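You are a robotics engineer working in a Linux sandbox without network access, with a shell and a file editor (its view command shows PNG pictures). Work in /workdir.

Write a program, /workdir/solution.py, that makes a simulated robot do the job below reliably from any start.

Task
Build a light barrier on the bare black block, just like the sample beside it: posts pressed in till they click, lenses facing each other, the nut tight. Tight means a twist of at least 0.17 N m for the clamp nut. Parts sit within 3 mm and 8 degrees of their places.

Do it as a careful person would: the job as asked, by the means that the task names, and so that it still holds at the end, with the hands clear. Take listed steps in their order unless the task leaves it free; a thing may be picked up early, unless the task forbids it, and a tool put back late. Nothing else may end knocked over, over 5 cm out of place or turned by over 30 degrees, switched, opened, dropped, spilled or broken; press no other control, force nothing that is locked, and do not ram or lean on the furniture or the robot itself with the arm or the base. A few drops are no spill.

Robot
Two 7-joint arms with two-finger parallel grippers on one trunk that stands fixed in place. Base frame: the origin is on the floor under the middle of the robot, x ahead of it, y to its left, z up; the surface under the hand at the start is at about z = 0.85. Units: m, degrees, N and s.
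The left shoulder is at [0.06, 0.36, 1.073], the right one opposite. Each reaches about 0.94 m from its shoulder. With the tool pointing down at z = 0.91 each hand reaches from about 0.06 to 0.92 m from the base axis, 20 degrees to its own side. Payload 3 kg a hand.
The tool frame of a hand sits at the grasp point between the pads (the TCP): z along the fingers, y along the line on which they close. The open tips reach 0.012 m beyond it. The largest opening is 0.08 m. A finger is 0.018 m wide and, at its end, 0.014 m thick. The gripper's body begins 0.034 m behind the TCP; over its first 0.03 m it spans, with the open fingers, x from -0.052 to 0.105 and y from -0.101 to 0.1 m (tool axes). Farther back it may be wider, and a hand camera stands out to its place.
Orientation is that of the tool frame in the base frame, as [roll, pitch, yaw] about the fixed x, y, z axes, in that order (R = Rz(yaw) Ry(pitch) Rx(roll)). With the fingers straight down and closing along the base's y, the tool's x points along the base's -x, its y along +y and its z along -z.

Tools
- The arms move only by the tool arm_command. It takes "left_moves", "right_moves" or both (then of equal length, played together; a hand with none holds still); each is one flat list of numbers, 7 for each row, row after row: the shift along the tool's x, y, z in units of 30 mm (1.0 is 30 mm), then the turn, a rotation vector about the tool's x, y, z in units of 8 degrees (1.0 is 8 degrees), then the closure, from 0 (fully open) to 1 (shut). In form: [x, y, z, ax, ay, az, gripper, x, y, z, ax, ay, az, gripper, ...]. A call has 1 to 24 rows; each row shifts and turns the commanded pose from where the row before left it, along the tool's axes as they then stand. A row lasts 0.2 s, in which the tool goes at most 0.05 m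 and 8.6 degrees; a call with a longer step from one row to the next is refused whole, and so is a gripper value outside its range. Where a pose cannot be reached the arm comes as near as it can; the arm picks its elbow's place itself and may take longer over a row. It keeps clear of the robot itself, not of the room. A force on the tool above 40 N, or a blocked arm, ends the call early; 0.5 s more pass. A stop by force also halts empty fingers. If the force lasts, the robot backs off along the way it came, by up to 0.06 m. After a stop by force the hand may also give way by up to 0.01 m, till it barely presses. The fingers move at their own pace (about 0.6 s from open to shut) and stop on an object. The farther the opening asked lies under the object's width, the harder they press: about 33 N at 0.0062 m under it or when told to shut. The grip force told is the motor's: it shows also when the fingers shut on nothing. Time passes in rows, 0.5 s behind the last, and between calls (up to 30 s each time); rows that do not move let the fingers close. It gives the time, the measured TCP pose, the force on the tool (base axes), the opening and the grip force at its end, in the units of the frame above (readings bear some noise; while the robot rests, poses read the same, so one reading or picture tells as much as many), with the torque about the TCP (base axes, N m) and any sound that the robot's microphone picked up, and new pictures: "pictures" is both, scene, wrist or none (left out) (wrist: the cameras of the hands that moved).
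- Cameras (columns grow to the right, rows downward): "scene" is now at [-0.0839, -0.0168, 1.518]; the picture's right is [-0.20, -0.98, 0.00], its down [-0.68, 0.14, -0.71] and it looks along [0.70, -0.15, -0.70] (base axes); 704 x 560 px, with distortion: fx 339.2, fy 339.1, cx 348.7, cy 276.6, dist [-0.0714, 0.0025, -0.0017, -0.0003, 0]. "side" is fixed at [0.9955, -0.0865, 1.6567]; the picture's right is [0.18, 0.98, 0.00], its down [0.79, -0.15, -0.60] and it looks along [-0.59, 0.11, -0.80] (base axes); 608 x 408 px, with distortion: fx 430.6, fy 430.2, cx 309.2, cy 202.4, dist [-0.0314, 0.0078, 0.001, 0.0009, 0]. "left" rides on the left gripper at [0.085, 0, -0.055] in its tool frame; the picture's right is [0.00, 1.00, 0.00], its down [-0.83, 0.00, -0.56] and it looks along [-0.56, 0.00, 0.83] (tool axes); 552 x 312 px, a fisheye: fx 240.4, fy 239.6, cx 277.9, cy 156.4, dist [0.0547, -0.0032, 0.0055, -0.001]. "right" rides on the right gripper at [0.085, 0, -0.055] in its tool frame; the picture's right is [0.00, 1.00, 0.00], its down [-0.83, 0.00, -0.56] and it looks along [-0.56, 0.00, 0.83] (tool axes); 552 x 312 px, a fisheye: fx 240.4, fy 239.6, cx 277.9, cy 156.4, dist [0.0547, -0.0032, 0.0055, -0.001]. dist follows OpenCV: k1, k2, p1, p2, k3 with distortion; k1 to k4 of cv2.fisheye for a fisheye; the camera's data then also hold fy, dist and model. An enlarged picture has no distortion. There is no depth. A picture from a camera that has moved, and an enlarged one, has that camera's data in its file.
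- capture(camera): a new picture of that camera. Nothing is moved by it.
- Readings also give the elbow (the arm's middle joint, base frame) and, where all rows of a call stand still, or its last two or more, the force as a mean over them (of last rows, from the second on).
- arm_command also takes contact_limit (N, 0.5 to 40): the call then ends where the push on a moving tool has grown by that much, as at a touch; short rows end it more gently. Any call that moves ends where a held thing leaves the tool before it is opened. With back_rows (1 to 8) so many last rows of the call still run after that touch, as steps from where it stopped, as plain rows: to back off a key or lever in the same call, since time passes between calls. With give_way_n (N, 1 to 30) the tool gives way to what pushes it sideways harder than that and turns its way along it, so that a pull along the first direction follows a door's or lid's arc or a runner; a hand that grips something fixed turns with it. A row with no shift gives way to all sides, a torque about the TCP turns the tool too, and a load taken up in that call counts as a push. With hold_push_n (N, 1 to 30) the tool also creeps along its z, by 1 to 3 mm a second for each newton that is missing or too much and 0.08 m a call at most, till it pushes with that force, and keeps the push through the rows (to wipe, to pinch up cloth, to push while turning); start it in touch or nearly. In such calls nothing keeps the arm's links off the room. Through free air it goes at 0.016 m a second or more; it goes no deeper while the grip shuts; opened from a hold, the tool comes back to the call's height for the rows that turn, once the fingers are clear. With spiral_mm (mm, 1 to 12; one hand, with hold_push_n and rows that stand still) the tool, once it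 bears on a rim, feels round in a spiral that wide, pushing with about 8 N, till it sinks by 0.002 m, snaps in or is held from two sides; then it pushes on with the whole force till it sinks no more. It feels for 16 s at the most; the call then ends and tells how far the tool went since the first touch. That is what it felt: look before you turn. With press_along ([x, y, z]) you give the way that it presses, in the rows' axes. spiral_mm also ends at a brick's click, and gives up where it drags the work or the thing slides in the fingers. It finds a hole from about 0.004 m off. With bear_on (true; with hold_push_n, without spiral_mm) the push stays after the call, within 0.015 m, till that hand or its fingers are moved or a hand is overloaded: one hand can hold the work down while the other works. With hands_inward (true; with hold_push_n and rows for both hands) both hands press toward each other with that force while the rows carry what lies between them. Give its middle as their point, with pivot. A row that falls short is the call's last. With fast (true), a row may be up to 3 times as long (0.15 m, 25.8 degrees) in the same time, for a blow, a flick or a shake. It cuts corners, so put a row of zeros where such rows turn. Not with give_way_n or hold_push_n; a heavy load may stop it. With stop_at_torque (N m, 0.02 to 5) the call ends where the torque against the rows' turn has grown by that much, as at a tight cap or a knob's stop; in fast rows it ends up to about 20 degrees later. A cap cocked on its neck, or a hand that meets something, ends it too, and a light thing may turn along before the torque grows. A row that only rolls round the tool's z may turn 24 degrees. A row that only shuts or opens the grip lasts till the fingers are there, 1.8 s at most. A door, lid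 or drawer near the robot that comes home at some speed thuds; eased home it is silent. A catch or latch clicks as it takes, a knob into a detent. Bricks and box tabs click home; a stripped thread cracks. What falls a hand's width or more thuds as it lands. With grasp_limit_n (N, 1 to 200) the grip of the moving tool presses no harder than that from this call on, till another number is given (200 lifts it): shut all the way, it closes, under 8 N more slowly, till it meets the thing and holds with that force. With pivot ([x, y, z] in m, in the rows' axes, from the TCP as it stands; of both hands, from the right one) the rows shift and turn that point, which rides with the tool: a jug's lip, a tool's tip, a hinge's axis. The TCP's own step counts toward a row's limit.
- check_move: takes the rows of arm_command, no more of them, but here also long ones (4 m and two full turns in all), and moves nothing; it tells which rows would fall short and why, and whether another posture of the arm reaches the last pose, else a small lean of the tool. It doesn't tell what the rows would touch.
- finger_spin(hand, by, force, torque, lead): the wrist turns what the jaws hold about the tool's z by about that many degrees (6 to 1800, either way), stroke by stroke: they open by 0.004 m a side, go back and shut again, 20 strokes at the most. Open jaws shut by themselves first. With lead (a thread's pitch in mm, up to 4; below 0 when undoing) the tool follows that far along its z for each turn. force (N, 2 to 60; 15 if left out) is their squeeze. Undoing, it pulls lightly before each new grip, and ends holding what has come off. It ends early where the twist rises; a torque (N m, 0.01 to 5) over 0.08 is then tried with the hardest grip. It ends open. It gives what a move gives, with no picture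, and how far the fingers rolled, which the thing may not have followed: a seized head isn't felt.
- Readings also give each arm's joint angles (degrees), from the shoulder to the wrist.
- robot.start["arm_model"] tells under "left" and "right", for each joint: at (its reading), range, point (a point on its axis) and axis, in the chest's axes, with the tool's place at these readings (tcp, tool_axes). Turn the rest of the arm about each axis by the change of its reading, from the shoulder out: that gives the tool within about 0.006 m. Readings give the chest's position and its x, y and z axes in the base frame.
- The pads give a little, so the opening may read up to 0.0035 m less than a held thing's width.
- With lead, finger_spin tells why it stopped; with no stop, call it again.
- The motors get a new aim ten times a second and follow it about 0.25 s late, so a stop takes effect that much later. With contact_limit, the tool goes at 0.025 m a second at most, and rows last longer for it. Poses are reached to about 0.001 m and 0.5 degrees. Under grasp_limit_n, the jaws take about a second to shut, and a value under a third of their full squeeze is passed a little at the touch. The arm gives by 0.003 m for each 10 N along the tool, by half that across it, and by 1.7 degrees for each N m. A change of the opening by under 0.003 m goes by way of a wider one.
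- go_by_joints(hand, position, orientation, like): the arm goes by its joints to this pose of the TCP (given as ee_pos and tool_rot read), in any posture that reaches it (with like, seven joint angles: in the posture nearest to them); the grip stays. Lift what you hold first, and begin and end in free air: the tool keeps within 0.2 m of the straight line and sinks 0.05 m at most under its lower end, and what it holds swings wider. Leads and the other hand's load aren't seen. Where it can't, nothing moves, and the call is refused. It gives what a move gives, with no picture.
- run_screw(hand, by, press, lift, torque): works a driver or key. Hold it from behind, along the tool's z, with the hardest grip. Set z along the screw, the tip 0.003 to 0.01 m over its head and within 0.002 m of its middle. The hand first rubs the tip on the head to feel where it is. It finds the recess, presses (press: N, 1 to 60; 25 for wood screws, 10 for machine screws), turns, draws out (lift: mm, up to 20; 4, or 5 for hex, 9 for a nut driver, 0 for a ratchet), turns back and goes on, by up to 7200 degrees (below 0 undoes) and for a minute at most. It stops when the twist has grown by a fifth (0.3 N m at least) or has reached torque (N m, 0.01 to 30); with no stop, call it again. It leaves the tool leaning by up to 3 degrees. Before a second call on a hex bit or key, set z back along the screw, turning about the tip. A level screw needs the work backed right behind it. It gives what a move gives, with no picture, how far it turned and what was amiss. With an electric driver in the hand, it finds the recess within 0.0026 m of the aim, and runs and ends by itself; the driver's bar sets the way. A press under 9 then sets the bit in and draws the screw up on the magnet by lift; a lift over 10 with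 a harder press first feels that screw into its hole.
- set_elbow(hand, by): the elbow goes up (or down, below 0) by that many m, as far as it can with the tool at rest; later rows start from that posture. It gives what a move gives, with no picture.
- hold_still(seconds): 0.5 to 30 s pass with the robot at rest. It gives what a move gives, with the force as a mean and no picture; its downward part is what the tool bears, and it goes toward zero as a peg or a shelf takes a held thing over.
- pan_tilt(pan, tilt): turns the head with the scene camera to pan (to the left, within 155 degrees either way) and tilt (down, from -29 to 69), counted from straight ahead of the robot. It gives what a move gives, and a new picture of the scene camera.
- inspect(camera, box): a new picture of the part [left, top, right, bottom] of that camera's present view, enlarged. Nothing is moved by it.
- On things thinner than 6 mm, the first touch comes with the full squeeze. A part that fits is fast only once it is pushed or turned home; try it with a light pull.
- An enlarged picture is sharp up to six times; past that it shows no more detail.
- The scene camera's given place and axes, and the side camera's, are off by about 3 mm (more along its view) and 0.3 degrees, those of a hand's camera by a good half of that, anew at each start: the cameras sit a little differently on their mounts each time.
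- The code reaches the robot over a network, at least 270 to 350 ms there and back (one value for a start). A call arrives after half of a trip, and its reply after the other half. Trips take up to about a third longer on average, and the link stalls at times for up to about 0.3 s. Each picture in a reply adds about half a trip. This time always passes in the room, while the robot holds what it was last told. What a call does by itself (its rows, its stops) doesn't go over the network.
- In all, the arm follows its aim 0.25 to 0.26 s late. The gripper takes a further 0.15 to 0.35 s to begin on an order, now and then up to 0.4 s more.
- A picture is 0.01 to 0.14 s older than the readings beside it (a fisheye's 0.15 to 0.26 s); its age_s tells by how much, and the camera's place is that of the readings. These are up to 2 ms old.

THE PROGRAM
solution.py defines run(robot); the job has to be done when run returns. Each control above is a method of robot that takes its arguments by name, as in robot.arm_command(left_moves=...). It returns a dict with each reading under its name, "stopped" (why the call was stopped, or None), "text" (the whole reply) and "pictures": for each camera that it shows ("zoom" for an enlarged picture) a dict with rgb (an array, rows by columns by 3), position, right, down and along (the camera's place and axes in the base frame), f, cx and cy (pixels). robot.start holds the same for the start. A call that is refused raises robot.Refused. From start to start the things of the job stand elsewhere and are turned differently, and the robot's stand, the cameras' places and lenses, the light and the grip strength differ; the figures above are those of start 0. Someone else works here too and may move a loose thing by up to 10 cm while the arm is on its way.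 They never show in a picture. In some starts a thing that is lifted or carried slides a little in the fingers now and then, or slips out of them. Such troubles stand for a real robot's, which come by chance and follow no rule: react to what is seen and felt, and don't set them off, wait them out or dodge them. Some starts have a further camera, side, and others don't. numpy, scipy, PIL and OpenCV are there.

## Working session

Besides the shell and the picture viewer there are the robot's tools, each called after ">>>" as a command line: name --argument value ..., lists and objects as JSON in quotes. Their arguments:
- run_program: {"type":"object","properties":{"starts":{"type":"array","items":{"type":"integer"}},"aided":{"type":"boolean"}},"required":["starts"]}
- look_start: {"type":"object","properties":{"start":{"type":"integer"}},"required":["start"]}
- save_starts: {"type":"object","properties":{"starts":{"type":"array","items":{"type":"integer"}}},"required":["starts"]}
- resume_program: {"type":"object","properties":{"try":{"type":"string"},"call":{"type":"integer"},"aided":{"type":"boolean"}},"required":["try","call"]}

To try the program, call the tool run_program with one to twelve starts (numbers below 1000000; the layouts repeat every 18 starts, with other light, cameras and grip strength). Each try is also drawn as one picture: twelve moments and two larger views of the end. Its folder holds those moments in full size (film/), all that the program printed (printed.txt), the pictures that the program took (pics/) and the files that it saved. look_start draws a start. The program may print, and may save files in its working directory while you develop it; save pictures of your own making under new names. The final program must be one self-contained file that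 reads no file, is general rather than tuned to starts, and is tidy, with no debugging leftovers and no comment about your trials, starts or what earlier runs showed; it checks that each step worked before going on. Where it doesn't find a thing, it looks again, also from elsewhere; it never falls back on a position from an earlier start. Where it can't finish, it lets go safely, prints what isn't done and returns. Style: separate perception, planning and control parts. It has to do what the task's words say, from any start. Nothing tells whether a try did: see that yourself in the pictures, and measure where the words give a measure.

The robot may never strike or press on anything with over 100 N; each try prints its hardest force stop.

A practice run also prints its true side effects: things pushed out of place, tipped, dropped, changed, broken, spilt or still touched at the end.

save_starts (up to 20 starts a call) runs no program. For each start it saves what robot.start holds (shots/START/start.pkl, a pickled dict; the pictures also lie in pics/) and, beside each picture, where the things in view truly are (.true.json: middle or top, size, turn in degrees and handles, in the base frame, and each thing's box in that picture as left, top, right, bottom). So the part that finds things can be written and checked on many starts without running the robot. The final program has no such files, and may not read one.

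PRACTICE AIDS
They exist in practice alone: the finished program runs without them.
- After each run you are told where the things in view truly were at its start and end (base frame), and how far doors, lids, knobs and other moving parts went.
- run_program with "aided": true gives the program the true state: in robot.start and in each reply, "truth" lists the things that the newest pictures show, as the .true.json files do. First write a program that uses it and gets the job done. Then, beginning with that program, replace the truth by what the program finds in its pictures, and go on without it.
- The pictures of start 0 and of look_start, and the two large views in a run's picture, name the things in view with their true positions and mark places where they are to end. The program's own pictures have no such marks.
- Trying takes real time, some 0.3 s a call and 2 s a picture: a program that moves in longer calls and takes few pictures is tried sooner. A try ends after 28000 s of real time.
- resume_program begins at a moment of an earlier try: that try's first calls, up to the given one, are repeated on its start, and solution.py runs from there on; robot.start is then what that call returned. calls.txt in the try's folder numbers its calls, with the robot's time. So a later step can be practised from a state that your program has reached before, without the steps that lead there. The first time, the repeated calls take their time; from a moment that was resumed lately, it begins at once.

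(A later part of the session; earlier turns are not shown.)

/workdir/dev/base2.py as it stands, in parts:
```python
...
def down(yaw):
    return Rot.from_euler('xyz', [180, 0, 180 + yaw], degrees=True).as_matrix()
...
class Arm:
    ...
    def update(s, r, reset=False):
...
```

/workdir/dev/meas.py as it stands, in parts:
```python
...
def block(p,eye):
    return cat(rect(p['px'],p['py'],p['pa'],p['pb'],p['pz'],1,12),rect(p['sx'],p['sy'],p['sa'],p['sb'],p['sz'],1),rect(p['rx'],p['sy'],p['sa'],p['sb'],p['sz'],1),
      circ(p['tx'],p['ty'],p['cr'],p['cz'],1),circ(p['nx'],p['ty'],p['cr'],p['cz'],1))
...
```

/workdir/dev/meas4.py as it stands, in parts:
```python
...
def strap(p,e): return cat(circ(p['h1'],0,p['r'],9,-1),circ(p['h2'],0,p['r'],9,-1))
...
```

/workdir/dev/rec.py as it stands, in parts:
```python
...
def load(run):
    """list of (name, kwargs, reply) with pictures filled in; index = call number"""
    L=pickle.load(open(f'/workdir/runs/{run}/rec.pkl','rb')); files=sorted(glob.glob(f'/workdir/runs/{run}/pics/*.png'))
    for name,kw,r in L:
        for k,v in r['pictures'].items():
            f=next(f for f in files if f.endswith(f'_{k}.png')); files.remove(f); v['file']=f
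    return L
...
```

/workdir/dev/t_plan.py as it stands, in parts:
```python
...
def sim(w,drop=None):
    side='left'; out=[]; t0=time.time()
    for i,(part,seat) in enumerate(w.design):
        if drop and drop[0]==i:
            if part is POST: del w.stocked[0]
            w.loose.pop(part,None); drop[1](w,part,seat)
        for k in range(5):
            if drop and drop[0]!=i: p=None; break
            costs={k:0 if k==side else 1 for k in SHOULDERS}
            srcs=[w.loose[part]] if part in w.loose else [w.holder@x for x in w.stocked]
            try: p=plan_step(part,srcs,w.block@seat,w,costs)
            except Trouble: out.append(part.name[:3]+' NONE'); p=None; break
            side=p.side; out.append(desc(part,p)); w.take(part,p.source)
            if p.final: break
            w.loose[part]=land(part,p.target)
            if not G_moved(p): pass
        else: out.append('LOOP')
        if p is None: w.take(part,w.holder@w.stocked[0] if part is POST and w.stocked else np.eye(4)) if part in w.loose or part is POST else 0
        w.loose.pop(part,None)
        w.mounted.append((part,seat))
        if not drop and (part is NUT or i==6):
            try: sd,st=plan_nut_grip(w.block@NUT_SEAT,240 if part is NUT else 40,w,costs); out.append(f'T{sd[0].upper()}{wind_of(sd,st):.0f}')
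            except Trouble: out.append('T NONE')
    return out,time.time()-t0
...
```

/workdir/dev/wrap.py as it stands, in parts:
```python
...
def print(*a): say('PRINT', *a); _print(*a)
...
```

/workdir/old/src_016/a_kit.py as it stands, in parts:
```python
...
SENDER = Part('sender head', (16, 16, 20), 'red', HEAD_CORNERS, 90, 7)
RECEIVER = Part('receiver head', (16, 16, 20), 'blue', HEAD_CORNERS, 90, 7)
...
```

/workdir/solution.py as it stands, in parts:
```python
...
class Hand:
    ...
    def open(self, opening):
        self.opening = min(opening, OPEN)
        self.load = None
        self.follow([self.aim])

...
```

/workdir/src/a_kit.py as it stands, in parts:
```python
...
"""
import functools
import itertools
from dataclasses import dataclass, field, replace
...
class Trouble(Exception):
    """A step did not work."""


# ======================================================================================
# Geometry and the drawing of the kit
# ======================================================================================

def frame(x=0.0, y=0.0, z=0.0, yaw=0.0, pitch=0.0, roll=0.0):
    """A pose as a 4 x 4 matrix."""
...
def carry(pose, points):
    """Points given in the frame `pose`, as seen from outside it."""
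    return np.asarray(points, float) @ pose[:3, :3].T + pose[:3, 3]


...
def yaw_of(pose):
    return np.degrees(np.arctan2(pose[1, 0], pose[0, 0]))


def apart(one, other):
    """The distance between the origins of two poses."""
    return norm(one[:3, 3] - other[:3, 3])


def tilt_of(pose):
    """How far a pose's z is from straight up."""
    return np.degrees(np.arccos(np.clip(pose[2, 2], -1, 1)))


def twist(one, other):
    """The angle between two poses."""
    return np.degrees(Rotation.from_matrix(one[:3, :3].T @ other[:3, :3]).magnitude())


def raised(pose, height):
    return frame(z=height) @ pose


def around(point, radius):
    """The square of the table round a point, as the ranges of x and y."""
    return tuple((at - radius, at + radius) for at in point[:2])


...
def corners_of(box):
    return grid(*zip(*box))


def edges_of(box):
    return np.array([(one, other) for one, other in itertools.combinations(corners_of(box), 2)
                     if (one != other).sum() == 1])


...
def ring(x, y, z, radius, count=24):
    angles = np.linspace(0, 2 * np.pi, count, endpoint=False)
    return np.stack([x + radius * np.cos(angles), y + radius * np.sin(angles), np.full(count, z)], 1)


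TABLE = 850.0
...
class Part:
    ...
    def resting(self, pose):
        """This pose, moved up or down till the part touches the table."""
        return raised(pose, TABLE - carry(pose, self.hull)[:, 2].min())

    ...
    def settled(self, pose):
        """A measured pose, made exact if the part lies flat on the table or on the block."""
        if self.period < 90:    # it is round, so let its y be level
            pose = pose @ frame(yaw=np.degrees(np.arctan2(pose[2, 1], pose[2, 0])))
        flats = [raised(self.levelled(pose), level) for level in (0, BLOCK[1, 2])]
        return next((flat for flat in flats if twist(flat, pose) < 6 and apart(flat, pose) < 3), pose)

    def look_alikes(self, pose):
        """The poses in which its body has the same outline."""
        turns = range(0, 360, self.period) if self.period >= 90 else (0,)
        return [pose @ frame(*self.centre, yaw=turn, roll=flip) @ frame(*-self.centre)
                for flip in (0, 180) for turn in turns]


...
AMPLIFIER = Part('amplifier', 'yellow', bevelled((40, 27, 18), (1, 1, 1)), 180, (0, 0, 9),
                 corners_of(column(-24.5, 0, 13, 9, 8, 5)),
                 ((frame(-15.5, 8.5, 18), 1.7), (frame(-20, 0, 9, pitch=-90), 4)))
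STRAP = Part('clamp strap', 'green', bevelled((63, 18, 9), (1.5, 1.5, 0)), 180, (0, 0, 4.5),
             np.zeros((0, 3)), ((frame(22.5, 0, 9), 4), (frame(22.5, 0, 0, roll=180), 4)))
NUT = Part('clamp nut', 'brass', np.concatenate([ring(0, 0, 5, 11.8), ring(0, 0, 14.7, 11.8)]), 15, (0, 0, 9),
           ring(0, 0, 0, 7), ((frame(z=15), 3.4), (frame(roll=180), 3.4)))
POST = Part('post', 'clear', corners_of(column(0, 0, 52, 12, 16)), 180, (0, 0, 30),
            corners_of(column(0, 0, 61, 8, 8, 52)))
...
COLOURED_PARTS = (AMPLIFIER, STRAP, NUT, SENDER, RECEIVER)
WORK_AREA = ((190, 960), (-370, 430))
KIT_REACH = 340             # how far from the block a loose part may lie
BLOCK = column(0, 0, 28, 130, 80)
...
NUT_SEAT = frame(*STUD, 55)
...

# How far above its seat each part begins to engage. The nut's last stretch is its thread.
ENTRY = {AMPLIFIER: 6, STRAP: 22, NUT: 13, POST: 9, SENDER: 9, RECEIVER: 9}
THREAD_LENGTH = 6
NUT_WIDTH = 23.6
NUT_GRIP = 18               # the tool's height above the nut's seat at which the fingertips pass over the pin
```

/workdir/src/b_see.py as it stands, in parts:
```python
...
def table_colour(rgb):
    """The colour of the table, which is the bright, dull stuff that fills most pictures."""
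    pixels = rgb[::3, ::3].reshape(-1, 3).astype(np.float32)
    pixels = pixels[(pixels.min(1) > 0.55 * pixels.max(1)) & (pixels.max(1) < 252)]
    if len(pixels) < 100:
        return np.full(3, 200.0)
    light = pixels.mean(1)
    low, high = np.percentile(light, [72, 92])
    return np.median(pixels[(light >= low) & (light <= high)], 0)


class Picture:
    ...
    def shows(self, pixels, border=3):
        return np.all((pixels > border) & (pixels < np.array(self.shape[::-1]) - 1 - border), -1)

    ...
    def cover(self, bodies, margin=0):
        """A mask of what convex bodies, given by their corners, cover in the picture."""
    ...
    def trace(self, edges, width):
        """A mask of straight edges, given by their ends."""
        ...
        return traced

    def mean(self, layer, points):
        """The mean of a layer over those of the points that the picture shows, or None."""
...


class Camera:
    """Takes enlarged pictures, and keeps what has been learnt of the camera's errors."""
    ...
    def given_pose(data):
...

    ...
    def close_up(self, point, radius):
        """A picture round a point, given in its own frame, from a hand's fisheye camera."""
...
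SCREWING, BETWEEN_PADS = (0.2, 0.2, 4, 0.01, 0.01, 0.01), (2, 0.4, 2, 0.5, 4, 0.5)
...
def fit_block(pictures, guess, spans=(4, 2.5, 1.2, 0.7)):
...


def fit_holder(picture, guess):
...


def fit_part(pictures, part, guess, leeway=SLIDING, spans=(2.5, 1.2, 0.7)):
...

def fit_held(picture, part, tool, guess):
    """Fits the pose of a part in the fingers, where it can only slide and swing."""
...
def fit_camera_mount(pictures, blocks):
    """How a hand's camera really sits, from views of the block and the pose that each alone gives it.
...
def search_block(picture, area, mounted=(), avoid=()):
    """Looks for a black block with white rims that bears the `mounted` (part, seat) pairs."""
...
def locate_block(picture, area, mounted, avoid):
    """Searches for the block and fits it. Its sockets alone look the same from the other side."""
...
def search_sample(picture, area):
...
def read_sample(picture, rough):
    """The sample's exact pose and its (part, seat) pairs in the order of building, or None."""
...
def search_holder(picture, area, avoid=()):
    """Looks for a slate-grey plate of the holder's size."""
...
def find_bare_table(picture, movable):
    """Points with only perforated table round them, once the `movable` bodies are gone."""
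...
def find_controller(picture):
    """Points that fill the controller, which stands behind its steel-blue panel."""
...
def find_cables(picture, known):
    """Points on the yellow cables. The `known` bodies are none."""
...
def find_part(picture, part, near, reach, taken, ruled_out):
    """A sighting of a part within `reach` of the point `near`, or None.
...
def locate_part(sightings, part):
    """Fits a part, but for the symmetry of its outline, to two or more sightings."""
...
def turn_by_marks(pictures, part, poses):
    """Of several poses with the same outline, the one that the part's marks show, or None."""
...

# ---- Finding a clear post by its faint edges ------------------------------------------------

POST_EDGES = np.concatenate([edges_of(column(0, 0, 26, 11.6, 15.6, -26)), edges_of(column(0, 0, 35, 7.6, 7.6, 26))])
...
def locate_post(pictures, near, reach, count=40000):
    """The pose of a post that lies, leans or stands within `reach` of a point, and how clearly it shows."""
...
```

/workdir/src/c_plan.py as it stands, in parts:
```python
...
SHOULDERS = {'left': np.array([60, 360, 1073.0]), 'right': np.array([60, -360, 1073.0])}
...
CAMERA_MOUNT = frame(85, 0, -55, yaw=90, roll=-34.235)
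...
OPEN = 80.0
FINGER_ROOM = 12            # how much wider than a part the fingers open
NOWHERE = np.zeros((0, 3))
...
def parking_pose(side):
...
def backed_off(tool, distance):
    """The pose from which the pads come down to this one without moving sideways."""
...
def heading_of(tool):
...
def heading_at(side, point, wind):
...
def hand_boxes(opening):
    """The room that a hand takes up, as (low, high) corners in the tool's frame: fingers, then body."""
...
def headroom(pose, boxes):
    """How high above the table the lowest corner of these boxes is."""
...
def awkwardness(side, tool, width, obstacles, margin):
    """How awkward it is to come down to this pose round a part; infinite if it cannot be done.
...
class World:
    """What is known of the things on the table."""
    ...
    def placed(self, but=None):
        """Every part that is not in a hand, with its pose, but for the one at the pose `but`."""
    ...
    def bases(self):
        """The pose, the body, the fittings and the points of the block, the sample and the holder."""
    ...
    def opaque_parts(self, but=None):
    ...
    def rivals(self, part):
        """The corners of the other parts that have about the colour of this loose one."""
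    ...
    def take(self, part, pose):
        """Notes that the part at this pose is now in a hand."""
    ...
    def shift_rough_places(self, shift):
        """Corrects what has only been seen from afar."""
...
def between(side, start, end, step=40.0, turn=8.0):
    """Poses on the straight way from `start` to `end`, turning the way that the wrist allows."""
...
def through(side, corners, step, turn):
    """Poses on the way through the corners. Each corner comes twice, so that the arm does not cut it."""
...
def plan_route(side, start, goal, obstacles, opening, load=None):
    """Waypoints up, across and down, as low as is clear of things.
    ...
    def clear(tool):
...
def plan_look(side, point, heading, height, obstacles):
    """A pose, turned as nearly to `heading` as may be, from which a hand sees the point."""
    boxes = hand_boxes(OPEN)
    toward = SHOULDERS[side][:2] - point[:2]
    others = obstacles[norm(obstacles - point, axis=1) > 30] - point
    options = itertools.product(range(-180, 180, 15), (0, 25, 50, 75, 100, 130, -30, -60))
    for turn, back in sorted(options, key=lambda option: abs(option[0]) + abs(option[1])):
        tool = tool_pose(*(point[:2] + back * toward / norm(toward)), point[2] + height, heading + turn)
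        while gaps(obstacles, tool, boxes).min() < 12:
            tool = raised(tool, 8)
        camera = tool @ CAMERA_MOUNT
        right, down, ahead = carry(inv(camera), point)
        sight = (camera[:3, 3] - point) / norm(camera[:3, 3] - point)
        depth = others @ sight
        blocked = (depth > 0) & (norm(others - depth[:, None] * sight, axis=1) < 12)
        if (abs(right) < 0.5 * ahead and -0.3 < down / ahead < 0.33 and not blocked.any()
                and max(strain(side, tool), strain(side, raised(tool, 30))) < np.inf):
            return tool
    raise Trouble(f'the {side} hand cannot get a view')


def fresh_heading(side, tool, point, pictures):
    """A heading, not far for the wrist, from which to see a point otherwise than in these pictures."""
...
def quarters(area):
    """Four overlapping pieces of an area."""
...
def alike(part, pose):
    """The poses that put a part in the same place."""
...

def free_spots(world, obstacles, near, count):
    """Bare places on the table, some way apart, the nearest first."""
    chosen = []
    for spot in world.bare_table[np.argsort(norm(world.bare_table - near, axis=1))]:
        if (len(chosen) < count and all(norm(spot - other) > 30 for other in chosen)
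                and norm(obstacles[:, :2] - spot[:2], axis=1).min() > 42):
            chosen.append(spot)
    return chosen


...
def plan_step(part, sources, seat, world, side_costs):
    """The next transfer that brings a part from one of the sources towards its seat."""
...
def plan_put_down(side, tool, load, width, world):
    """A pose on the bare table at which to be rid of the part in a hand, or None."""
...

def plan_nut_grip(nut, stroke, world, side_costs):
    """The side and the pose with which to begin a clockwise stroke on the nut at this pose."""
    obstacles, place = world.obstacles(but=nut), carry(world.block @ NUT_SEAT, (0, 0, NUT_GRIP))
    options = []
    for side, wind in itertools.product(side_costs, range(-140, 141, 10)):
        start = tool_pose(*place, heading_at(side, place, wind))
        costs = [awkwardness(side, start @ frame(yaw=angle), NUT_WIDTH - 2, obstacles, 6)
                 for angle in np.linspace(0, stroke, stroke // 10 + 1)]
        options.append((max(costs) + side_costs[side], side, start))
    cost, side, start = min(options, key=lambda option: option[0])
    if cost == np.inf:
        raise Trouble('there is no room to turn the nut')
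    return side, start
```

```bash
cd /workdir && cat > src/d_control.py <<'EOF'


# ======================================================================================
# Control
# ======================================================================================

class Hand:
    """One arm with its gripper and its camera."""

    def __init__(self, robot, side):
        self.robot, self.side = robot, side
        self.camera = Camera(robot, side)
        self.snapped = False        # whether a snap has been heard
        self.read(robot.start)
        self.aim = self.pose        # the commanded pose, from which the rows count
        self.opening = OPEN         # the commanded opening
        self.load = None            # the part in the fingers and its pose in the tool's frame
        self.lost = None            # a part that has slipped out and the pose from which it fell
        self.camera.shift = (self.pose @ CAMERA_MOUNT - Camera.given_pose(self.camera.full_view))[:3, 3]

    def read(self, reply):
        self.pose = frame(*1000 * np.array(reply[f'{self.side}_ee_pos']), *reply[f'{self.side}_tool_rot'][::-1])
        self.width = 1000 * reply[f'{self.side}_grip_width']
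        self.torque = reply[f'{self.side}_wrist_torque'][2]
        self.snapped |= any(sound in str(reply.get('heard')) for sound in ('snap', 'click'))

    def rows(self, poses):
        """The argument of a call that takes the tool through these poses."""
        rows = []
        for before, pose in zip([self.aim, *poses], poses):
            step = inv(before) @ pose
            turn = Rotation.from_matrix(step[:3, :3]).as_rotvec(degrees=True)
            rows += [*step[:3, 3] / 30, *turn / 8, 1 - self.opening / OPEN]
        return {f'{self.side}_moves': [round(float(value), 5) for value in rows]}

    def can_reach(self, corners):
        """Whether the arm can go through these poses, as the robot judges it."""
        poses = [self.aim]
        for corner in corners:
            poses += between(self.side, poses[-1], corner, 120, 35)
        return 'fall short' not in self.robot.check_move(**self.rows(poses[1:25]))['text']

    def follow(self, poses, **options):
        """Plays a row for each pose. Returns whether they all ran without a stop."""
        for first in range(0, len(poses), 24):
            start, stretch = self.pose, poses[first:first + 24]
            reply = self.robot.arm_command(**self.rows(stretch), **options)
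            self.read(reply)
            halted = reply['stopped'] or apart(stretch[-1], self.pose) > 8 or twist(stretch[-1], self.pose) > 4
            self.aim = self.pose if halted or 'hold_push_n' in options else stretch[-1]
            fell_here = 'left the tool' in (reply['stopped'] or '')
            if self.load and (fell_here or self.width < 4):
                part, held = self.load
                self.load, self.lost = None, (part, (self.pose if fell_here else start) @ held)
                raise Trouble(f'the {part.name} slipped out of the fingers')
            if halted:
                return False
        return True

    def travel(self, goal, obstacles):
        """Goes to a pose over and clear of the obstacles."""
        if apart(self.aim, goal) < 1 and twist(self.aim, goal) < 1:
            return
        corners = plan_route(self.side, self.aim, goal, obstacles, max(self.width, self.opening), self.load)
        if not self.follow(through(self.side, corners, 25 if self.load else 40, 8)[1:-1]):
            raise Trouble(f'the {self.side} hand did not get to where it should')

    def feel_to(self, goal):
        """Goes straight to a pose, feeling its way. Returns whether it got there without a touch."""
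        return self.follow(between(self.side, self.aim, goal, 5), contact_limit=8)

    def rise(self, height):
        self.follow(between(self.side, self.aim, raised(self.aim, height), 15))

    def settle(self, goal, tolerance):
        """Works off the error that friction leaves in the joints."""
        for _ in range(5):
            miss = goal[:3, 3] - self.pose[:3, 3]
            askew = twist(goal, self.pose) > 0.6
            if norm(miss * [1, 1, 0.5]) < tolerance and not askew:
                return
            aim = frame(*miss) @ self.aim
            if askew:
                aim[:3, :3] = goal[:3, :3] @ self.pose[:3, :3].T @ aim[:3, :3]
            self.follow(between(self.side, self.aim, aim, 5))

    def shut(self, force=200):
        self.opening = 0
        self.follow([self.aim], grasp_limit_n=force)

    def release(self, room=FINGER_ROOM):
        self.opening, self.load = min(self.width + room, OPEN), None
        self.follow([self.aim])

    def withdraw(self):
        """Draws the open fingers off a part."""
        self.follow(between(self.side, self.aim, backed_off(self.aim, 35), 15))

    def press(self, force, spiral=None):
        """Presses straight down, on request feeling round for a hole."""
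        options = {'spiral_mm': spiral} if spiral else {}
        self.follow([self.aim] * 5, hold_push_n=force, press_along=[float(-up) for up in self.aim[2, :3]], **options)

    def roll(self, angle, step, **options):
        """Turns clockwise about the fingers. Returns whether the whole turn ran without a stop."""
        angles = np.linspace(0, angle, int(np.ceil(abs(angle) / step)) + 1)[1:]
        return self.follow([self.aim @ frame(yaw=angle) for angle in angles], **options)

    def steady_torque(self, readings=3):
        """The torque about the vertical, as a mean of readings at rest."""
        torques = [self.torque]
        while len(torques) < readings:
            self.follow([self.aim])
            torques.append(self.torque)
        return np.mean(torques)

    def look(self, point, radius):
        return self.camera.close_up(carry(inv(self.pose @ CAMERA_MOUNT), point), radius)

    def bodies(self):
        """The corners of what hides things from the hand's camera: the fingers and their load."""
        bodies = [carry(self.pose, corners_of(box)) for box in hand_boxes(self.width)[:4]]
        if self.load and self.load[0] is not POST:
            bodies.append(carry(self.pose @ self.load[1], corners_of(self.load[0].box)))
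        return bodies
EOF
cat > src/e_job.py <<'EOF'


# ======================================================================================
# The job
# ======================================================================================

ATTEMPTS = 10
TIGHT = 0.24                # N m: what the task asks for, with room for the noise of the reading


class Scout:
    """Moves the cameras about, and keeps the world up to date with what they see."""

    def __init__(self, robot, hands):
        self.robot, self.hands = robot, hands
        self.world = World()
        self.scene = Camera(robot, 'scene')
        self.fixed_cameras = [self.scene] + [Camera(robot, name) for name in robot.start['pictures'] if name == 'side']
        self.calibrated = []
        self.busy = None

    def park(self, hand):
        if apart(hand.aim, parking_pose(hand.side)) > 10:
            hand.travel(parking_pose(hand.side), self.world.obstacles())

    def call(self, side):
        """Makes way for a hand and returns it."""
        for hand in self.hands.values():
            if hand.side != side:
                self.park(hand)
        self.busy = side
        return self.hands[side]

    def side_costs(self):
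        """What it costs to use each hand: changing hands takes time."""
        return {side: int(side != self.busy) for side in self.calibrated or self.hands}

    def hand_for(self, point):
        costs = self.side_costs()
        return self.call(min(costs, key=lambda side: costs[side] + max(norm(point - SHOULDERS[side]) - 700, 0) / 30))

    def look(self, hand, point, radius, but=None):
        """A picture from where the hand is. The part at the pose `but` does not count as being in the way."""
        picture = hand.look(point, radius)
        picture.hidden = picture.cover(hand.bodies() + self.world.opaque_parts(but), 3)
        return picture

    def view(self, hand, point, heading, height, radius, but=None):
        """A picture of a point from above, looking as nearly along `heading` as the arm can."""
        obstacles = self.world.obstacles()
        hand.travel(plan_look(hand.side, point, heading, height, obstacles), obstacles)
        return self.look(hand, point, radius, but)

    def fresh_view(self, point, earlier, height, radius, but=None):
        """A picture of a point from another side than the `earlier` ones."""
        hand = self.hand_for(point)
        return self.view(hand, point, fresh_heading(hand.side, hand.aim, point, earlier[-3:]), height, radius, but)

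    # ---- The whole table ----

    def clear_view(self):
        for hand in self.hands.values():
            self.park(hand)
        self.scene.full_view = self.robot.pan_tilt(pan=0, tilt=49)['pictures']['scene']

    def overviews(self):
        """Pictures of the table, each from a new place or of a new piece of it."""
        self.clear_view()
        for camera in self.fixed_cameras:
            for area in [WORK_AREA] + quarters(WORK_AREA):
                yield camera.overview(area)
        pictures = []
        for area in 3 * quarters(WORK_AREA if self.world.block is None else around(self.world.block[:3, 3], 260)):
            pictures.append(self.fresh_view(np.append(np.mean(area, 1), TABLE), pictures[len(pictures) % 4::4], 220, 220))
            yield pictures[-1]

    def survey(self, parts, ruled_out=NOWHERE):
        """Looks over the table till the block, the sample, the holder and these parts are all found."""
        world = self.world
        ruled_out = np.concatenate([ruled_out, world.clutter[world.clutter[:, 2] > TABLE + 120]])
        for picture in self.overviews():
            self.find_bases(picture)
            for part in parts if world.block is not None else ():
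                if part not in world.loose:
                    sighting = find_part(picture, part, world.block[:3, 3], KIT_REACH, world.rivals(part), ruled_out)
                    world.loose.update({part: sighting.pose} if sighting else {})
            if len(world.bases()) == 3 and all(part in world.loose for part in parts):
                return
        raise Trouble('some of the kit is nowhere to be seen')

    def find_bases(self, picture):
        world = self.world

        def found(pose, score):
            return pose if score > 0.5 else None

        if world.sample is None:
            world.sample = found(*search_sample(picture, WORK_AREA))
        if world.sample is not None and world.block is None:
            world.block = found(*search_block(picture, WORK_AREA, world.mounted, [world.sample]))
        if world.block is not None and world.holder is None:
            world.holder = found(*search_holder(picture, WORK_AREA, [world.sample, world.block]))

    def take_stock(self):
        """Finds the kit and the bare table, and calibrates the hands' cameras on the block."""
        world = self.world
        world.block = world.sample = world.holder = None
        world.loose.clear()
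        self.clear_view()
        overview = self.scene.overview(WORK_AREA)
        world.clutter = find_controller(overview)
        self.survey(COLOURED_PARTS)
        known = world.opaque_parts() + [carry(pose, corners_of(body)) for pose, body, *_ in world.bases()]
        world.clutter = np.concatenate([world.clutter, find_cables(overview, known)])
        world.bare_table = find_bare_table(overview, [carry(pose, part.hull) for part, pose in world.loose.items()])
        from_afar = fit_block([overview], world.block).pose
        self.calibrated = [side for side in ('right', 'left') if self.calibrate(self.call(side))]
        if not self.calibrated:
            raise Trouble('the block does not show clearly')
        if apart(from_afar, world.block) < 25:
            world.shift_rough_places((world.block - from_afar)[:3, 3])
            self.scene.shift += (world.block - from_afar)[:3, 3]

    # ---- The block, the sample and the holder ----

    def block_views(self, hand, reach):
        """Yields (picture, fit) for views from several sides in which the block shows clearly."""
        world = self.world
        for wind, height in ((-85, 95), (5, 75), (95, 115), (45, 100), (-45, 120), (-125, 85)):
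            middle = carry(world.block, (0, 0, 35))
            try:
                picture = self.view(hand, middle, heading_at(hand.side, middle, wind), height + reach - 40, reach + 50)
            except NoView:
                continue
            fit = locate_block(picture, around(middle, reach), world.mounted, [world.sample])
            if fit.share > 0.4 and fit.matched > 35:
                world.block = fit.pose
                yield picture, fit

    def calibrate(self, hand):
        """Finds how the hand's camera sits, from three views of the block. Returns whether that worked."""
        views = list(itertools.islice(self.block_views(hand, 40), 3))
        if len(views) < 3:
            return False
        pictures = [picture for picture, _ in views]
        mount = fit_camera_mount(pictures, [fit.pose for _, fit in views])
        if mount.share < 0.4:
            return False
        hand.camera.correction = hand.camera.correction @ mount.pose
        for picture in pictures:
            picture.camera = picture.camera @ mount.pose
        self.world.block = fit_block(pictures, self.world.block).pose
        return True

    def examine_block(self, hand):
        """Measures the block from where the hand is, or searches for it if it is not where it was."""
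        world = self.world
        middle = carry(world.block, (0, 0, 35))
        sight = (hand.pose @ CAMERA_MOUNT)[:3, 3] - middle
        if sight[2] < 0.45 * norm(sight):   # too flat a view to go by
            return
        fit = fit_block([self.look(hand, middle, 80)], world.block, (3, 2, 1.2, 0.7))
        if fit.share < 0.35:
            if next(self.block_views(hand, 120), None) is None:
                raise Trouble('the block is not where it was')
        elif fit.matched >= 25:
            world.block = fit.pose

    def examine_sample(self):
        """Reads from the sample what is to be built."""
        world = self.world
        middle = carry(world.sample, (0, 0, 70))
        for turn in (90, 40, 140, 0, 180):
            picture = self.view(self.hand_for(middle), middle, yaw_of(world.sample) + turn, 90, 100)
            picture.hidden[:] = 0
            reading = read_sample(picture, search_sample(picture, around(middle, 30))[0])
            if reading:
                world.sample, world.design = reading
                return
        raise Trouble('the sample does not show clearly')

    def examine_holder(self):
        world = self.world
        pictures = []
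        for attempt in range(6):
            middle = carry(world.holder, (0, 0, 10))
            pictures.append(self.fresh_view(middle, pictures, 110, 80))
            rough, score = search_holder(pictures[-1], around(middle, 30))
            fit = fit_holder(pictures[-1], nearest(world.holder, (rough, rough @ frame(yaw=180))))
            if score > 0.45 and fit.share > 0.35:
                world.holder = fit.pose
                return
            if attempt % 2:
                self.seek_holder()
        raise Trouble('the post holder does not show clearly')

    def seek_holder(self):
        world = self.world
        for picture in self.overviews():
            pose, score = search_holder(picture, around(world.holder[:3, 3], 150), [world.sample, world.block])
            if score > 0.5:
                world.holder = nearest(world.holder, (pose, pose @ frame(yaw=180)))
                return

    # ---- The loose parts ----

    def sources_of(self, part):
        """The exact poses at which such a part can be had."""
        world = self.world
        if part is not POST:
            return [self.examine_part(part)]
        if POST in world.loose:
            return [self.examine_post()]
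        self.examine_holder()
        return [world.holder @ seat for seat in world.stocked]

    def examine_part(self, part):
        """Measures a coloured part from several sides, till it is clear how it lies."""
        world = self.world
        pictures, sightings, ruled_out, misses = [], [], NOWHERE, 0
        for _ in range(12):
            if part not in world.loose:
                self.survey([part], ruled_out)
            middle = part.middle(world.loose[part])
            height, radius = (75, 60) if sightings else (115, 100)
            pictures.append(self.fresh_view(middle, pictures, height, radius, world.loose[part]))
            sighting = find_part(pictures[-1], part, middle, radius, world.rivals(part), NOWHERE)
            misses = 0 if sighting else misses + 1
            if sighting:
                sightings = sightings[-2:] + [sighting]
                fit = locate_part(sightings, part) if len(sightings) > 1 else None
                agreed = fit is not None and fit.share > (0.6 if len(sightings) == 2 else 0.45)
                pose = orient_part([seen.picture for seen in sightings], part, fit.pose) if agreed else None
                world.loose[part] = pose if pose is not None else fit.pose if agreed else sighting.pose
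                self.note_neighbours(pictures[-1], part, middle)
                if pose is not None:
                    return pose
            elif misses == 2:
                del world.loose[part]
                sightings, ruled_out, misses = [], np.vstack([ruled_out, middle]), 0
        raise Trouble(f'the {part.name} does not show clearly')

    def note_neighbours(self, picture, part, near):
        """Brings the poses of the other coloured parts in a picture up to date."""
        world = self.world
        picture = copy.copy(picture)
        picture.hidden = np.zeros_like(picture.hidden)
        for other in [other for other in world.loose if other not in (part, POST)]:
            sighting = find_part(picture, other, near, 130, world.rivals(other), NOWHERE)
            fit = sighting and fit_part([picture], other, sighting.pose)
            if fit and fit.share > 0.7:
                world.loose[other] = fit.pose

    def examine_post(self):
        """Finds a post that is out of the holder, first where it should be and then round about."""
        world = self.world
        guess = np.append(POST.middle(world.loose[POST])[:2], TABLE + 20)
        for near in [guess, guess, *ring(*guess, 130, 5)]:
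            try:
                pose, score = self.seek_post(near, 115, 100, 110)
                if score > 0.7 * POST_SHOWS:
                    pose, score = self.seek_post(POST.middle(pose), 85, 60, 20)
            except NoView:
                continue
            if score > POST_SHOWS:
                world.loose[POST] = POST.settled(pose)
                return world.loose[POST]
        raise Trouble('a post is nowhere to be seen')

    def seek_post(self, near, height, radius, reach):
        """The best pose for a post in three views of a place, and how clearly it shows."""
        world = self.world
        solids = [carry(pose, corners_of(box)) for pose, _, fittings, _ in world.bases() for box in fittings]
        solids += [carry(pose, part.hull) for part, pose in world.placed(but=world.loose[POST])]
        solids.append(carry(world.sample, corners_of(BLOCK)))
        edges = np.concatenate([carry(pose, edges_of(body)) for pose, body, *_ in world.bases()])
        pictures = []
        for _ in range(3):
            picture = self.fresh_view(near, pictures, height, radius)
            scale = picture.scale(near)
            picture.hidden |= picture.cover(solids, 3 + scale) | picture.trace(edges, 6 + 2.5 * scale)
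            pictures.append(picture)
        return locate_post(pictures, near, reach)

    def recheck(self, hand, part, source):
        """The pose of a part that the hand is about to take, if it has not been moved."""
        world = self.world
        if part not in world.loose:
            fit = fit_holder(self.look(hand, carry(world.holder, (0, 0, 10)), 60), world.holder)
            if fit.share < 0.3 or apart(fit.pose, world.holder) > 4:
                raise Trouble('the post holder is not where it was')
            source, world.holder = fit.pose @ inv(world.holder) @ source, fit.pose
        elif part is not POST:
            fit = fit_part([hand.look(part.middle(source), 45)], part, source)
            if fit.share < 0.35 or apart(fit.pose, source) > 4:
                raise Trouble(f'the {part.name} is not where it was')
            source = world.loose[part] = fit.pose
        return source

    def examine_load(self, hand):
        """Notes it if a coloured part has slid or swung in the fingers."""
        part, held = hand.load
        if part is not POST:
            believed = hand.pose @ held
            picture = hand.look(part.middle(believed), 0.5 * norm(np.ptp(part.hull, axis=0)) + 12)
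            fit = fit_held(picture, part, hand.pose, believed)
            if fit.share > 0.5 and (norm(part.middle(fit.pose) - part.middle(believed)) > 1.1
                                    or twist(fit.pose, believed) > 2):
                hand.load = part, inv(hand.pose) @ fit.pose

    def height_above(self, hand, part, seat):
        """How far above a seat on the block a coloured part stands, or infinite if it does not show there."""
        pose = self.world.block @ seat
        picture = self.look(hand, part.middle(pose), 45, pose)
        fit = fit_part([picture], part, pose, SCREWING)
        return fit.values[2] if fit.share > 0.4 else np.inf


class Builder:
    """Takes the parts to the block, one after the other."""

    def __init__(self, robot):
        self.hands = {side: Hand(robot, side) for side in SHOULDERS}
        self.scout = Scout(robot, self.hands)
        self.world = self.scout.world
        self.tight = False

    def build(self):
        self.persist(self.scout.take_stock)
        self.persist(self.scout.examine_sample)
        self.persist(self.scout.examine_holder)
        for part, seat in self.world.design:
            self.persist(self.mount, part, seat)
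            if part is NUT:
                self.persist(self.run_nut_down)
        self.persist(self.tighten_nut)

    def persist(self, step, *arguments):
        for attempts_left in reversed(range(ATTEMPTS)):
            try:
                self.free_hands()
                return step(*arguments)
            except Trouble as trouble:
                if not attempts_left:
                    raise
                print(f'Trying again: {trouble}.')

    def free_hands(self):
        """Lays down what a hand still holds, and notes where a part has fallen."""
        for hand in self.hands.values():
            if hand.load:
                spot = plan_put_down(hand.side, hand.aim, hand.load, hand.width, self.world)
                self.set_down(hand, hand.load[0].resting(hand.pose @ hand.load[1]) if spot is None else spot)
            if hand.lost:
                part, pose = hand.lost
                self.world.loose[part], hand.lost = part.resting(pose), None
            if hand.opening == 0:
                hand.release()

    def finish(self):
        """Lets go of everything, takes the hands away and returns what is not done."""
        for step in (self.free_hands, self.free_hands, *[self.scout.clear_view] * 2):
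            with contextlib.suppress(Trouble):
                step()
        missing = [part.name for part, seat in self.world.design
                   if not any(seat is done for _, done in self.world.mounted)]
        return [f'the {name} is not in its place' for name in missing] + ['the nut is not tight'] * (not self.tight)

    # ---- Taking a part to its seat ----

    def mount(self, part, seat):
        world, scout = self.world, self.scout
        rest = raised(seat, THREAD_LENGTH * (part is NUT))
        for _ in range(5):
            sources = scout.sources_of(part)
            if part is not POST and sits_in(part, inv(world.block) @ sources[0], rest, 1.5):
                world.take(part, sources[0])
                break
            transfer = plan_step(part, sources, world.block @ rest, world, scout.side_costs())
            hand = scout.call(transfer.side)
            self.pick(hand, part, transfer)
            if transfer.final:
                self.insert(hand, part, transfer)
                break
            self.lift(hand)
            self.set_down(hand, transfer.target)
        else:
            raise Trouble(f'the {part.name} cannot be held in a way that suits its seat')
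        world.mounted.append((part, seat))

    def pick(self, hand, part, transfer):
        world, grasp, source = self.world, transfer.grasp, transfer.source
        tool, place = source @ grasp.in_part, transfer.target @ grasp.in_part
        world.mishaps.append(tool)      # till the part is in the fingers
        hand.opening = min(grasp.width + FINGER_ROOM, OPEN)
        tips = TABLE + headroom(tool, hand_boxes(hand.opening)[:4])
        hand.travel(backed_off(tool, carry(source, part.hull)[:, 2].max() + 15 - tips), world.obstacles())
        if not hand.can_reach([tool, raised(tool, 50), raised(place, 50), place]):
            raise Trouble(f'the {hand.side} arm cannot take the {part.name} that way')
        source = self.scout.recheck(hand, part, source)
        if not hand.feel_to(backed_off(source @ grasp.in_part, 2)):
            raise Trouble(f'the fingers met something on their way to the {part.name}')
        source = self.scout.recheck(hand, part, source)
        hand.settle(source @ grasp.in_part, 0.5)
        hand.shut()
        least = grasp.width if grasp.square else np.ptp(part.corners, axis=0).min()
        if not least - 3 < hand.width < grasp.width + 2:
            raise Trouble(f'the fingers did not close on the {part.name}')
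        x, _, z = carry(inv(hand.pose), (source @ grasp.in_part)[:3, 3])
        hand.load = part, frame(x, 0, z) @ inv(grasp.in_part)
        world.take(part, source)
        world.mishaps.pop()

    def lift(self, hand):
        """Lifts the part in the hand clear. If it is caught, it stays where it is."""
        part, held = hand.load
        if not hand.feel_to(raised(hand.aim, 25)):
            self.world.loose[part] = hand.pose @ held
            hand.release()
            raise Trouble(f'the {part.name} is caught')

    def set_down(self, hand, spot):
        part, held = hand.load
        hand.travel(raised(spot, 15) @ inv(held), self.world.obstacles())
        self.scout.examine_load(hand)
        if awkwardness(hand.side, spot @ inv(hand.load[1]), hand.width, self.world.obstacles(), 0) < np.inf:
            held = hand.load[1]
        hand.feel_to(raised(spot, -2) @ inv(held))
        self.world.loose[part] = part.resting(spot)
        hand.release()
        hand.withdraw()

    def insert(self, hand, part, transfer):
        """Puts the part in the hand into its seat, lets go and checks that it sits there."""
        world = self.world
        seat, source = inv(world.block) @ transfer.target, inv(world.block) @ transfer.source
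        engaged = sits_in(part, source, seat, ENTRY[part] - 1)
        hand.snapped = False
        for spiral in (2, 2, 4, 6):
            if not engaged:
                self.lift(hand)
                self.approach(hand, part, seat, transfer.target @ transfer.grasp.in_part)
            if self.press_home(hand, part, seat, spiral):
                break
            engaged = False
        else:
            self.lift(hand)
            raise Trouble(f'the {part.name} does not go into its seat')
        hand.release()
        if part is not POST:
            world.loose[part] = world.block @ seat
        hand.withdraw()
        if part is not POST:
            if abs(self.scout.height_above(hand, part, seat)) > 2.5:
                raise Trouble(f'the {part.name} is not seen in its seat')
            del world.loose[part]

    def approach(self, hand, part, seat, planned):
        """Brings the part in the hand to just above the place where it begins to engage."""
        world = self.world

        def above(height):
            return raised(world.block @ seat, height) @ inv(hand.load[1])

        hand.travel(above(ENTRY[part] + 18), world.obstacles())
        self.scout.examine_block(hand)
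        self.scout.examine_load(hand)
        if ((apart(above(0), planned) > 6 or twist(above(0), planned) > 4)
                and awkwardness(hand.side, above(0), hand.width - 2, world.obstacles(), 0) == np.inf):
            raise Trouble(f'the {part.name} has to be taken hold of anew')
        if apart(hand.aim, above(ENTRY[part] + 18)) > 10:
            hand.travel(above(ENTRY[part] + 18), world.obstacles())
        height = ENTRY[part] + 2.5
        if not hand.feel_to(above(height)):
            height += hand.pose[2, 3] - above(height)[2, 3] + 2.5
        self.scout.examine_load(hand)
        hand.settle(above(height), 0.4)

    def press_home(self, hand, part, seat, spiral):
        """Presses the part in the hand down. Returns whether it is home; a post tells that by its click."""
        def height():
            return (inv(self.world.block @ seat) @ hand.pose @ hand.load[1])[2, 3]

        if not (part is POST and hand.snapped):
            hand.press(6, spiral)
        if part is POST:
            if not hand.snapped and height() < ENTRY[POST]:
                hand.press(20)
            return hand.snapped
        self.scout.examine_load(hand)
        return abs(height()) < 2

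    # ---- Turning the nut ----

    def reach_nut(self, stroke):
        """Brings open fingers round the nut. Returns the hand and the pose at which its strokes begin."""
        world = self.world
        side, start = plan_nut_grip(stroke, world, self.scout.side_costs())
        hand = self.scout.call(side)
        hand.opening = NUT_WIDTH + 10
        hand.travel(raised(start, 35), world.obstacles())
        before = world.block
        self.scout.examine_block(hand)
        start = frame(*((world.block - before) @ NUT_SEAT)[:3, 3]) @ start
        if apart(hand.aim, raised(start, 35)) > 5 or not hand.feel_to(start):
            raise Trouble('the fingers did not get round the nut')
        return hand, start

    @staticmethod
    def grip_nut(hand, start, force):
        """Turns back to the beginning of a stroke and takes hold of the nut."""
        turned = (heading_of(start) - heading_of(hand.aim) + 30) % 360 - 30
        if turned > 1:
            hand.roll(-turned, 24)
        hand.settle(start, 0.5)
        hand.shut(force)
        if abs(hand.width - NUT_WIDTH) > 3:
            raise Trouble('the fingers did not close on the nut')

    def run_nut_down(self):
        """Spins the nut down its thread with a light grip, till it meets the strap."""
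        hand, start = self.reach_nut(240)
        for stroke in range(14):
            self.grip_nut(hand, start, 8)
            free = hand.roll(240, 20, stop_at_torque=0.08)
            hand.release(10)
            if (not free or stroke > 8) and abs(self.scout.height_above(hand, NUT, NUT_SEAT)) < 1:
                hand.withdraw()
                return
        raise Trouble('the nut does not go down')

    def tighten_nut(self):
        """Turns the nut on in small steps, till the wrist feels it bear the torque asked for."""
        hand, start = self.reach_nut(39)
        idle = hand.steady_torque()
        for _ in range(12):
            self.grip_nut(hand, start, 200)
            for _ in range(13):
                hand.roll(3, 3)
                if abs(hand.torque - idle) > TIGHT:
                    break
            self.tight = abs(hand.steady_torque() - idle) > TIGHT - 0.03
            hand.release(10)
            if self.tight:
                hand.withdraw()
                return
        raise Trouble('the nut does not get tight')


def run(robot):
    builder = Builder(robot)
    try:
        builder.build()
    except (Trouble, robot.Refused) as trouble:
        print(f'Giving up: {trouble}.')
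    undone = builder.finish()
    print(f'Not done: {"; ".join(undone)}.' if undone else 'The light barrier is built.')
EOF
python3 - <<'EOF'
p='/workdir/src/a_kit.py'; s=open(p).read()
s=s.replace("import functools\n","import contextlib\nimport copy\nimport functools\n")
s=s.replace('''    """A step did not work."""
''','''    """A step did not work."""


class NoView(Trouble):
    """A hand cannot get to where it would see a place."""
''')
s=s.replace('''def raised(pose, height):''','''def nearest(pose, others):
    """Of several poses, the one that is turned most like this one."""
    return min(others, key=lambda other: twist(pose, other))


def raised(pose, height):''')
s=s.replace("KIT_REACH = 340 ","KIT_REACH = 400 ")
s=s.replace('''# How far above its seat each part begins to engage. The nut's last stretch is its thread.
ENTRY = {AMPLIFIER: 6, STRAP: 22, NUT: 13, POST: 9, SENDER: 9, RECEIVER: 9}
THREAD_LENGTH = 6''','''# How far each part sinks from where it begins to engage. The nut then still has its thread before it.
ENTRY = {AMPLIFIER: 6, STRAP: 22, NUT: 7, POST: 9, SENDER: 9, RECEIVER: 9}
THREAD_LENGTH = 6''')
open(p,'w').write(s)
p='/workdir/src/b_see.py'; s=open(p).read()
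s=s.replace('''# ---- Finding a clear post by its faint edges ------------------------------------------------
''','''def orient_part(pictures, part, pose):
    """The whole pose of a part whose outline has been fitted, or None. The strap has no upper side."""
    pose = turn_by_marks(pictures, part, [twin for twin in part.look_alikes(pose) if part is not STRAP or twin[2, 2] >= 0])
    return None if pose is None else part.settled(pose)


# ---- Finding a clear post by its faint edges ------------------------------------------------

POST_SHOWS = 110            # the least score of a post that is really there''')
open(p,'w').write(s)
p='/workdir/src/c_plan.py'; s=open(p).read()
s=s.replace("raise Trouble(f'the {side} hand cannot get a view')","raise NoView(f'the {side} hand cannot get a view')")
s=s.replace('''def free_spots(world, obstacles, near, count):
    """Bare places on the table, some way apart, the nearest first."""
    chosen = []
    for spot in world.bare_table[np.argsort(norm(world.bare_table - near, axis=1))]:
        if (len(chosen) < count and all(norm(spot - other) > 30 for other in chosen)
                and norm(obstacles[:, :2] - spot[:2], axis=1).min() > 42):
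            chosen.append(spot)
    return chosen
''','''def sits_in(part, pose, seat, play):
    """Whether a part stands in its seat, or at most `play` above it."""
    x, y, z = (pose - seat)[:3, 3]
    askew = tilt_of(pose) if part is NUT else twist(pose, nearest(pose, alike(part, seat)))
    return np.hypot(x, y) < 2.5 and -2 < z < play and askew < 4 + play


def free_spots(world, obstacles, near, count):
    """Bare places on the table, some way apart and well away from tall things, the nearest first."""
    room = np.where(obstacles[:, 2] > TABLE + 70, 100, 42)
    chosen = []
    for spot in world.bare_table[np.argsort(norm(world.bare_table - near, axis=1))]:
        if (len(chosen) < count and all(norm(spot - other) > 35 for other in chosen)
                and np.all(norm(obstacles[:, :2] - spot[:2], axis=1) > room)):
            chosen.append(spot)
    return chosen
''')
s=s.replace('''def plan_nut_grip(nut, stroke, world, side_costs):
    """The side and the pose with which to begin a clockwise stroke on the nut at this pose."""
    obstacles, place = world.obstacles(but=nut), carry(world.block @ NUT_SEAT, (0, 0, NUT_GRIP))''','''def plan_nut_grip(stroke, world, side_costs):
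    """The side and the pose with which to begin a clockwise stroke on the nut."""
    nut = world.block @ NUT_SEAT
    obstacles, place = world.obstacles(but=nut), carry(nut, (0, 0, NUT_GRIP))''')
open(p,'w').write(s)
p='/workdir/dev/t_plan.py'; s=open(p).read()
s=s.replace("plan_nut_grip(w.block@NUT_SEAT,240 if part is NUT else 40","plan_nut_grip(240 if part is NUT else 39")
s=s.replace("    w.c=c\n","    w.c=c\n    if os.path.exists(f'/tmp/table{s%18}.pkl'): w.clutter,w.bare_table=pickle.load(open(f'/tmp/table{s%18}.pkl','rb'))\n    else: w.bare_table=g[(d>170)&(d<345)&((c-g[:,:2])@[n[0],-n[1]]<130)]\n")
s=s.replace("p=plan_step(part,srcs,w.block@seat,w,costs)","p=plan_step(part,srcs,raised(w.block@seat,6*(part is NUT)),w,costs)")
open(p,'w').write(s)
EOF
cd dev; (timeout 560 python3 t_plan.py > /tmp/p1.txt 2>&1 &) ; timeout 560 python3 t_plan.py 0 45 > /tmp/p2.txt 2>&1; cat /tmp/p1.txt /tmp/p2.txt
```

```text
0 amp L3 | rap L3 | nut L3 | TL120 | pos L2 | pos R3 | sen R4 | rec R2 | TR-10 7.0s
1 amp L3 | rap R5 | nut R3 | TR-110 | pos R2 | pos R2 | sen R2 | rec R9 X REL | rec R2 | TR80 19.1s
2 amp L6 | rap L3 | nut L3 | TL100 | pos R3 | pos R1 | sen R2 | rec R6 | TR-90 10.9s
3 amp L3 | rap L3 | nut L3 | TL110 | pos L1 | pos L1 | sen R3 | rec R2 | TR60 4.4s
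4 amp R12 l-22 | rap R7 | nut R3 | TR-110 | pos R2 | pos R2 | sen R2 | rec R4 | TR30 25.7s
5 amp R4 | rap R4 | nut R3 | TR-120 | pos R2 | pos R1 | sen R2 | rec R3 | TR-90 4.3s
6 amp L25 l8 X REL | amp L14 l-35 | rap L5 | nut R7 l8 | TL130 | pos R3 | pos R2 | sen R4 | rec R7 l15 | TR-100 72.9s
7 amp L4 | rap L3 | nut L3 | TL100 | pos L2 | pos R5 l15 | sen R17 l-29 K REL | sen L3 | rec R7 REL | rec L4 | TR70 26.6s
8 amp L7 REL | amp L3 | rap L7 | nut L3 | TL100 | pos L2 | pos L1 | sen R5 REL | sen R2 | rec R8 l-22 | TR90 50.3s
9 amp L4 | rap L7 | nut L3 | TL100 | pos L2 | pos L4 l-8 | sen L5 | rec L4 REL | rec L2 | TL80 30.9s
10 amp L10 l-43 | rap L6 | nut L3 | TL130 | pos L2 | pos R2 | sen R4 | rec R3 | TR-10 10.8s
11 amp L3 | rap R5 | nut R3 | TR-110 | pos R1 | pos R1 | sen R5 l22 | rec R2 | TR-100 4.3s
12 amp L3 | rap L7 | nut L4 l8 | TL100 | pos R3 | pos R1 | sen R2 | rec R6 l-22 | TR50 10.0s
13 amp L3 | rap L4 | nut L3 | TL100 | pos R3 | pos R1 | sen R5 l-8 | rec R2 | TR-120 5.2s
14 amp L3 | rap L3 | nut L4 | TL100 | pos R3 | pos R2 | sen R2 | rec R5 | TR80 6.6s
15 amp L10 l15 | rap L5 | nut L3 | TL100 | pos L2 | pos L1 | sen L3 | rec L7 l-22 | TL90 7.3s
16 amp L12 l-29 | rap L6 l8 | nut L3 | TL140 | pos L2 | pos R2 | sen R2 | rec R3 | TR-10 24.4s
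17 amp L3 | rap L4 | nut L5 | TL100 | pos R3 | pos R3 | sen R10 X REL | sen R3 | rec R3 | TR60 24.2s
0 f4 gap30 amp L11 REL t49 | amp L9 l-22 28s
1 f0 gap14 rap R8 1s
2 f5 gap3 nut L30 l22 REL t55 | nut L69 K REL | nut L14 l-15 REL t22 | nut L14 l-8 REL t43 | nut R67 X REL | LOOP 90s
3 f1 gap21 pos R64 REL | pos R62 REL | pos R62 REL | pos R62 REL | pos R62 REL | LOOP 103s
4 f1 gap21 pos R21 l22 REL t55 | pos L2 21s
5 f4 gap14 sen L70 l-43 REL | sen L12 l22 REL t43 | sen L2 34s
6 f2 gap2 rec NONE 14s
7 f3 gap8 pos L69 REL | pos L62 REL | pos L62 REL | pos L62 REL | pos L62 REL | LOOP 41s
8 f1 gap16 pos R64 l8 REL | pos R62 REL | pos R62 REL | pos R62 REL | pos R62 REL | LOOP 113s
```

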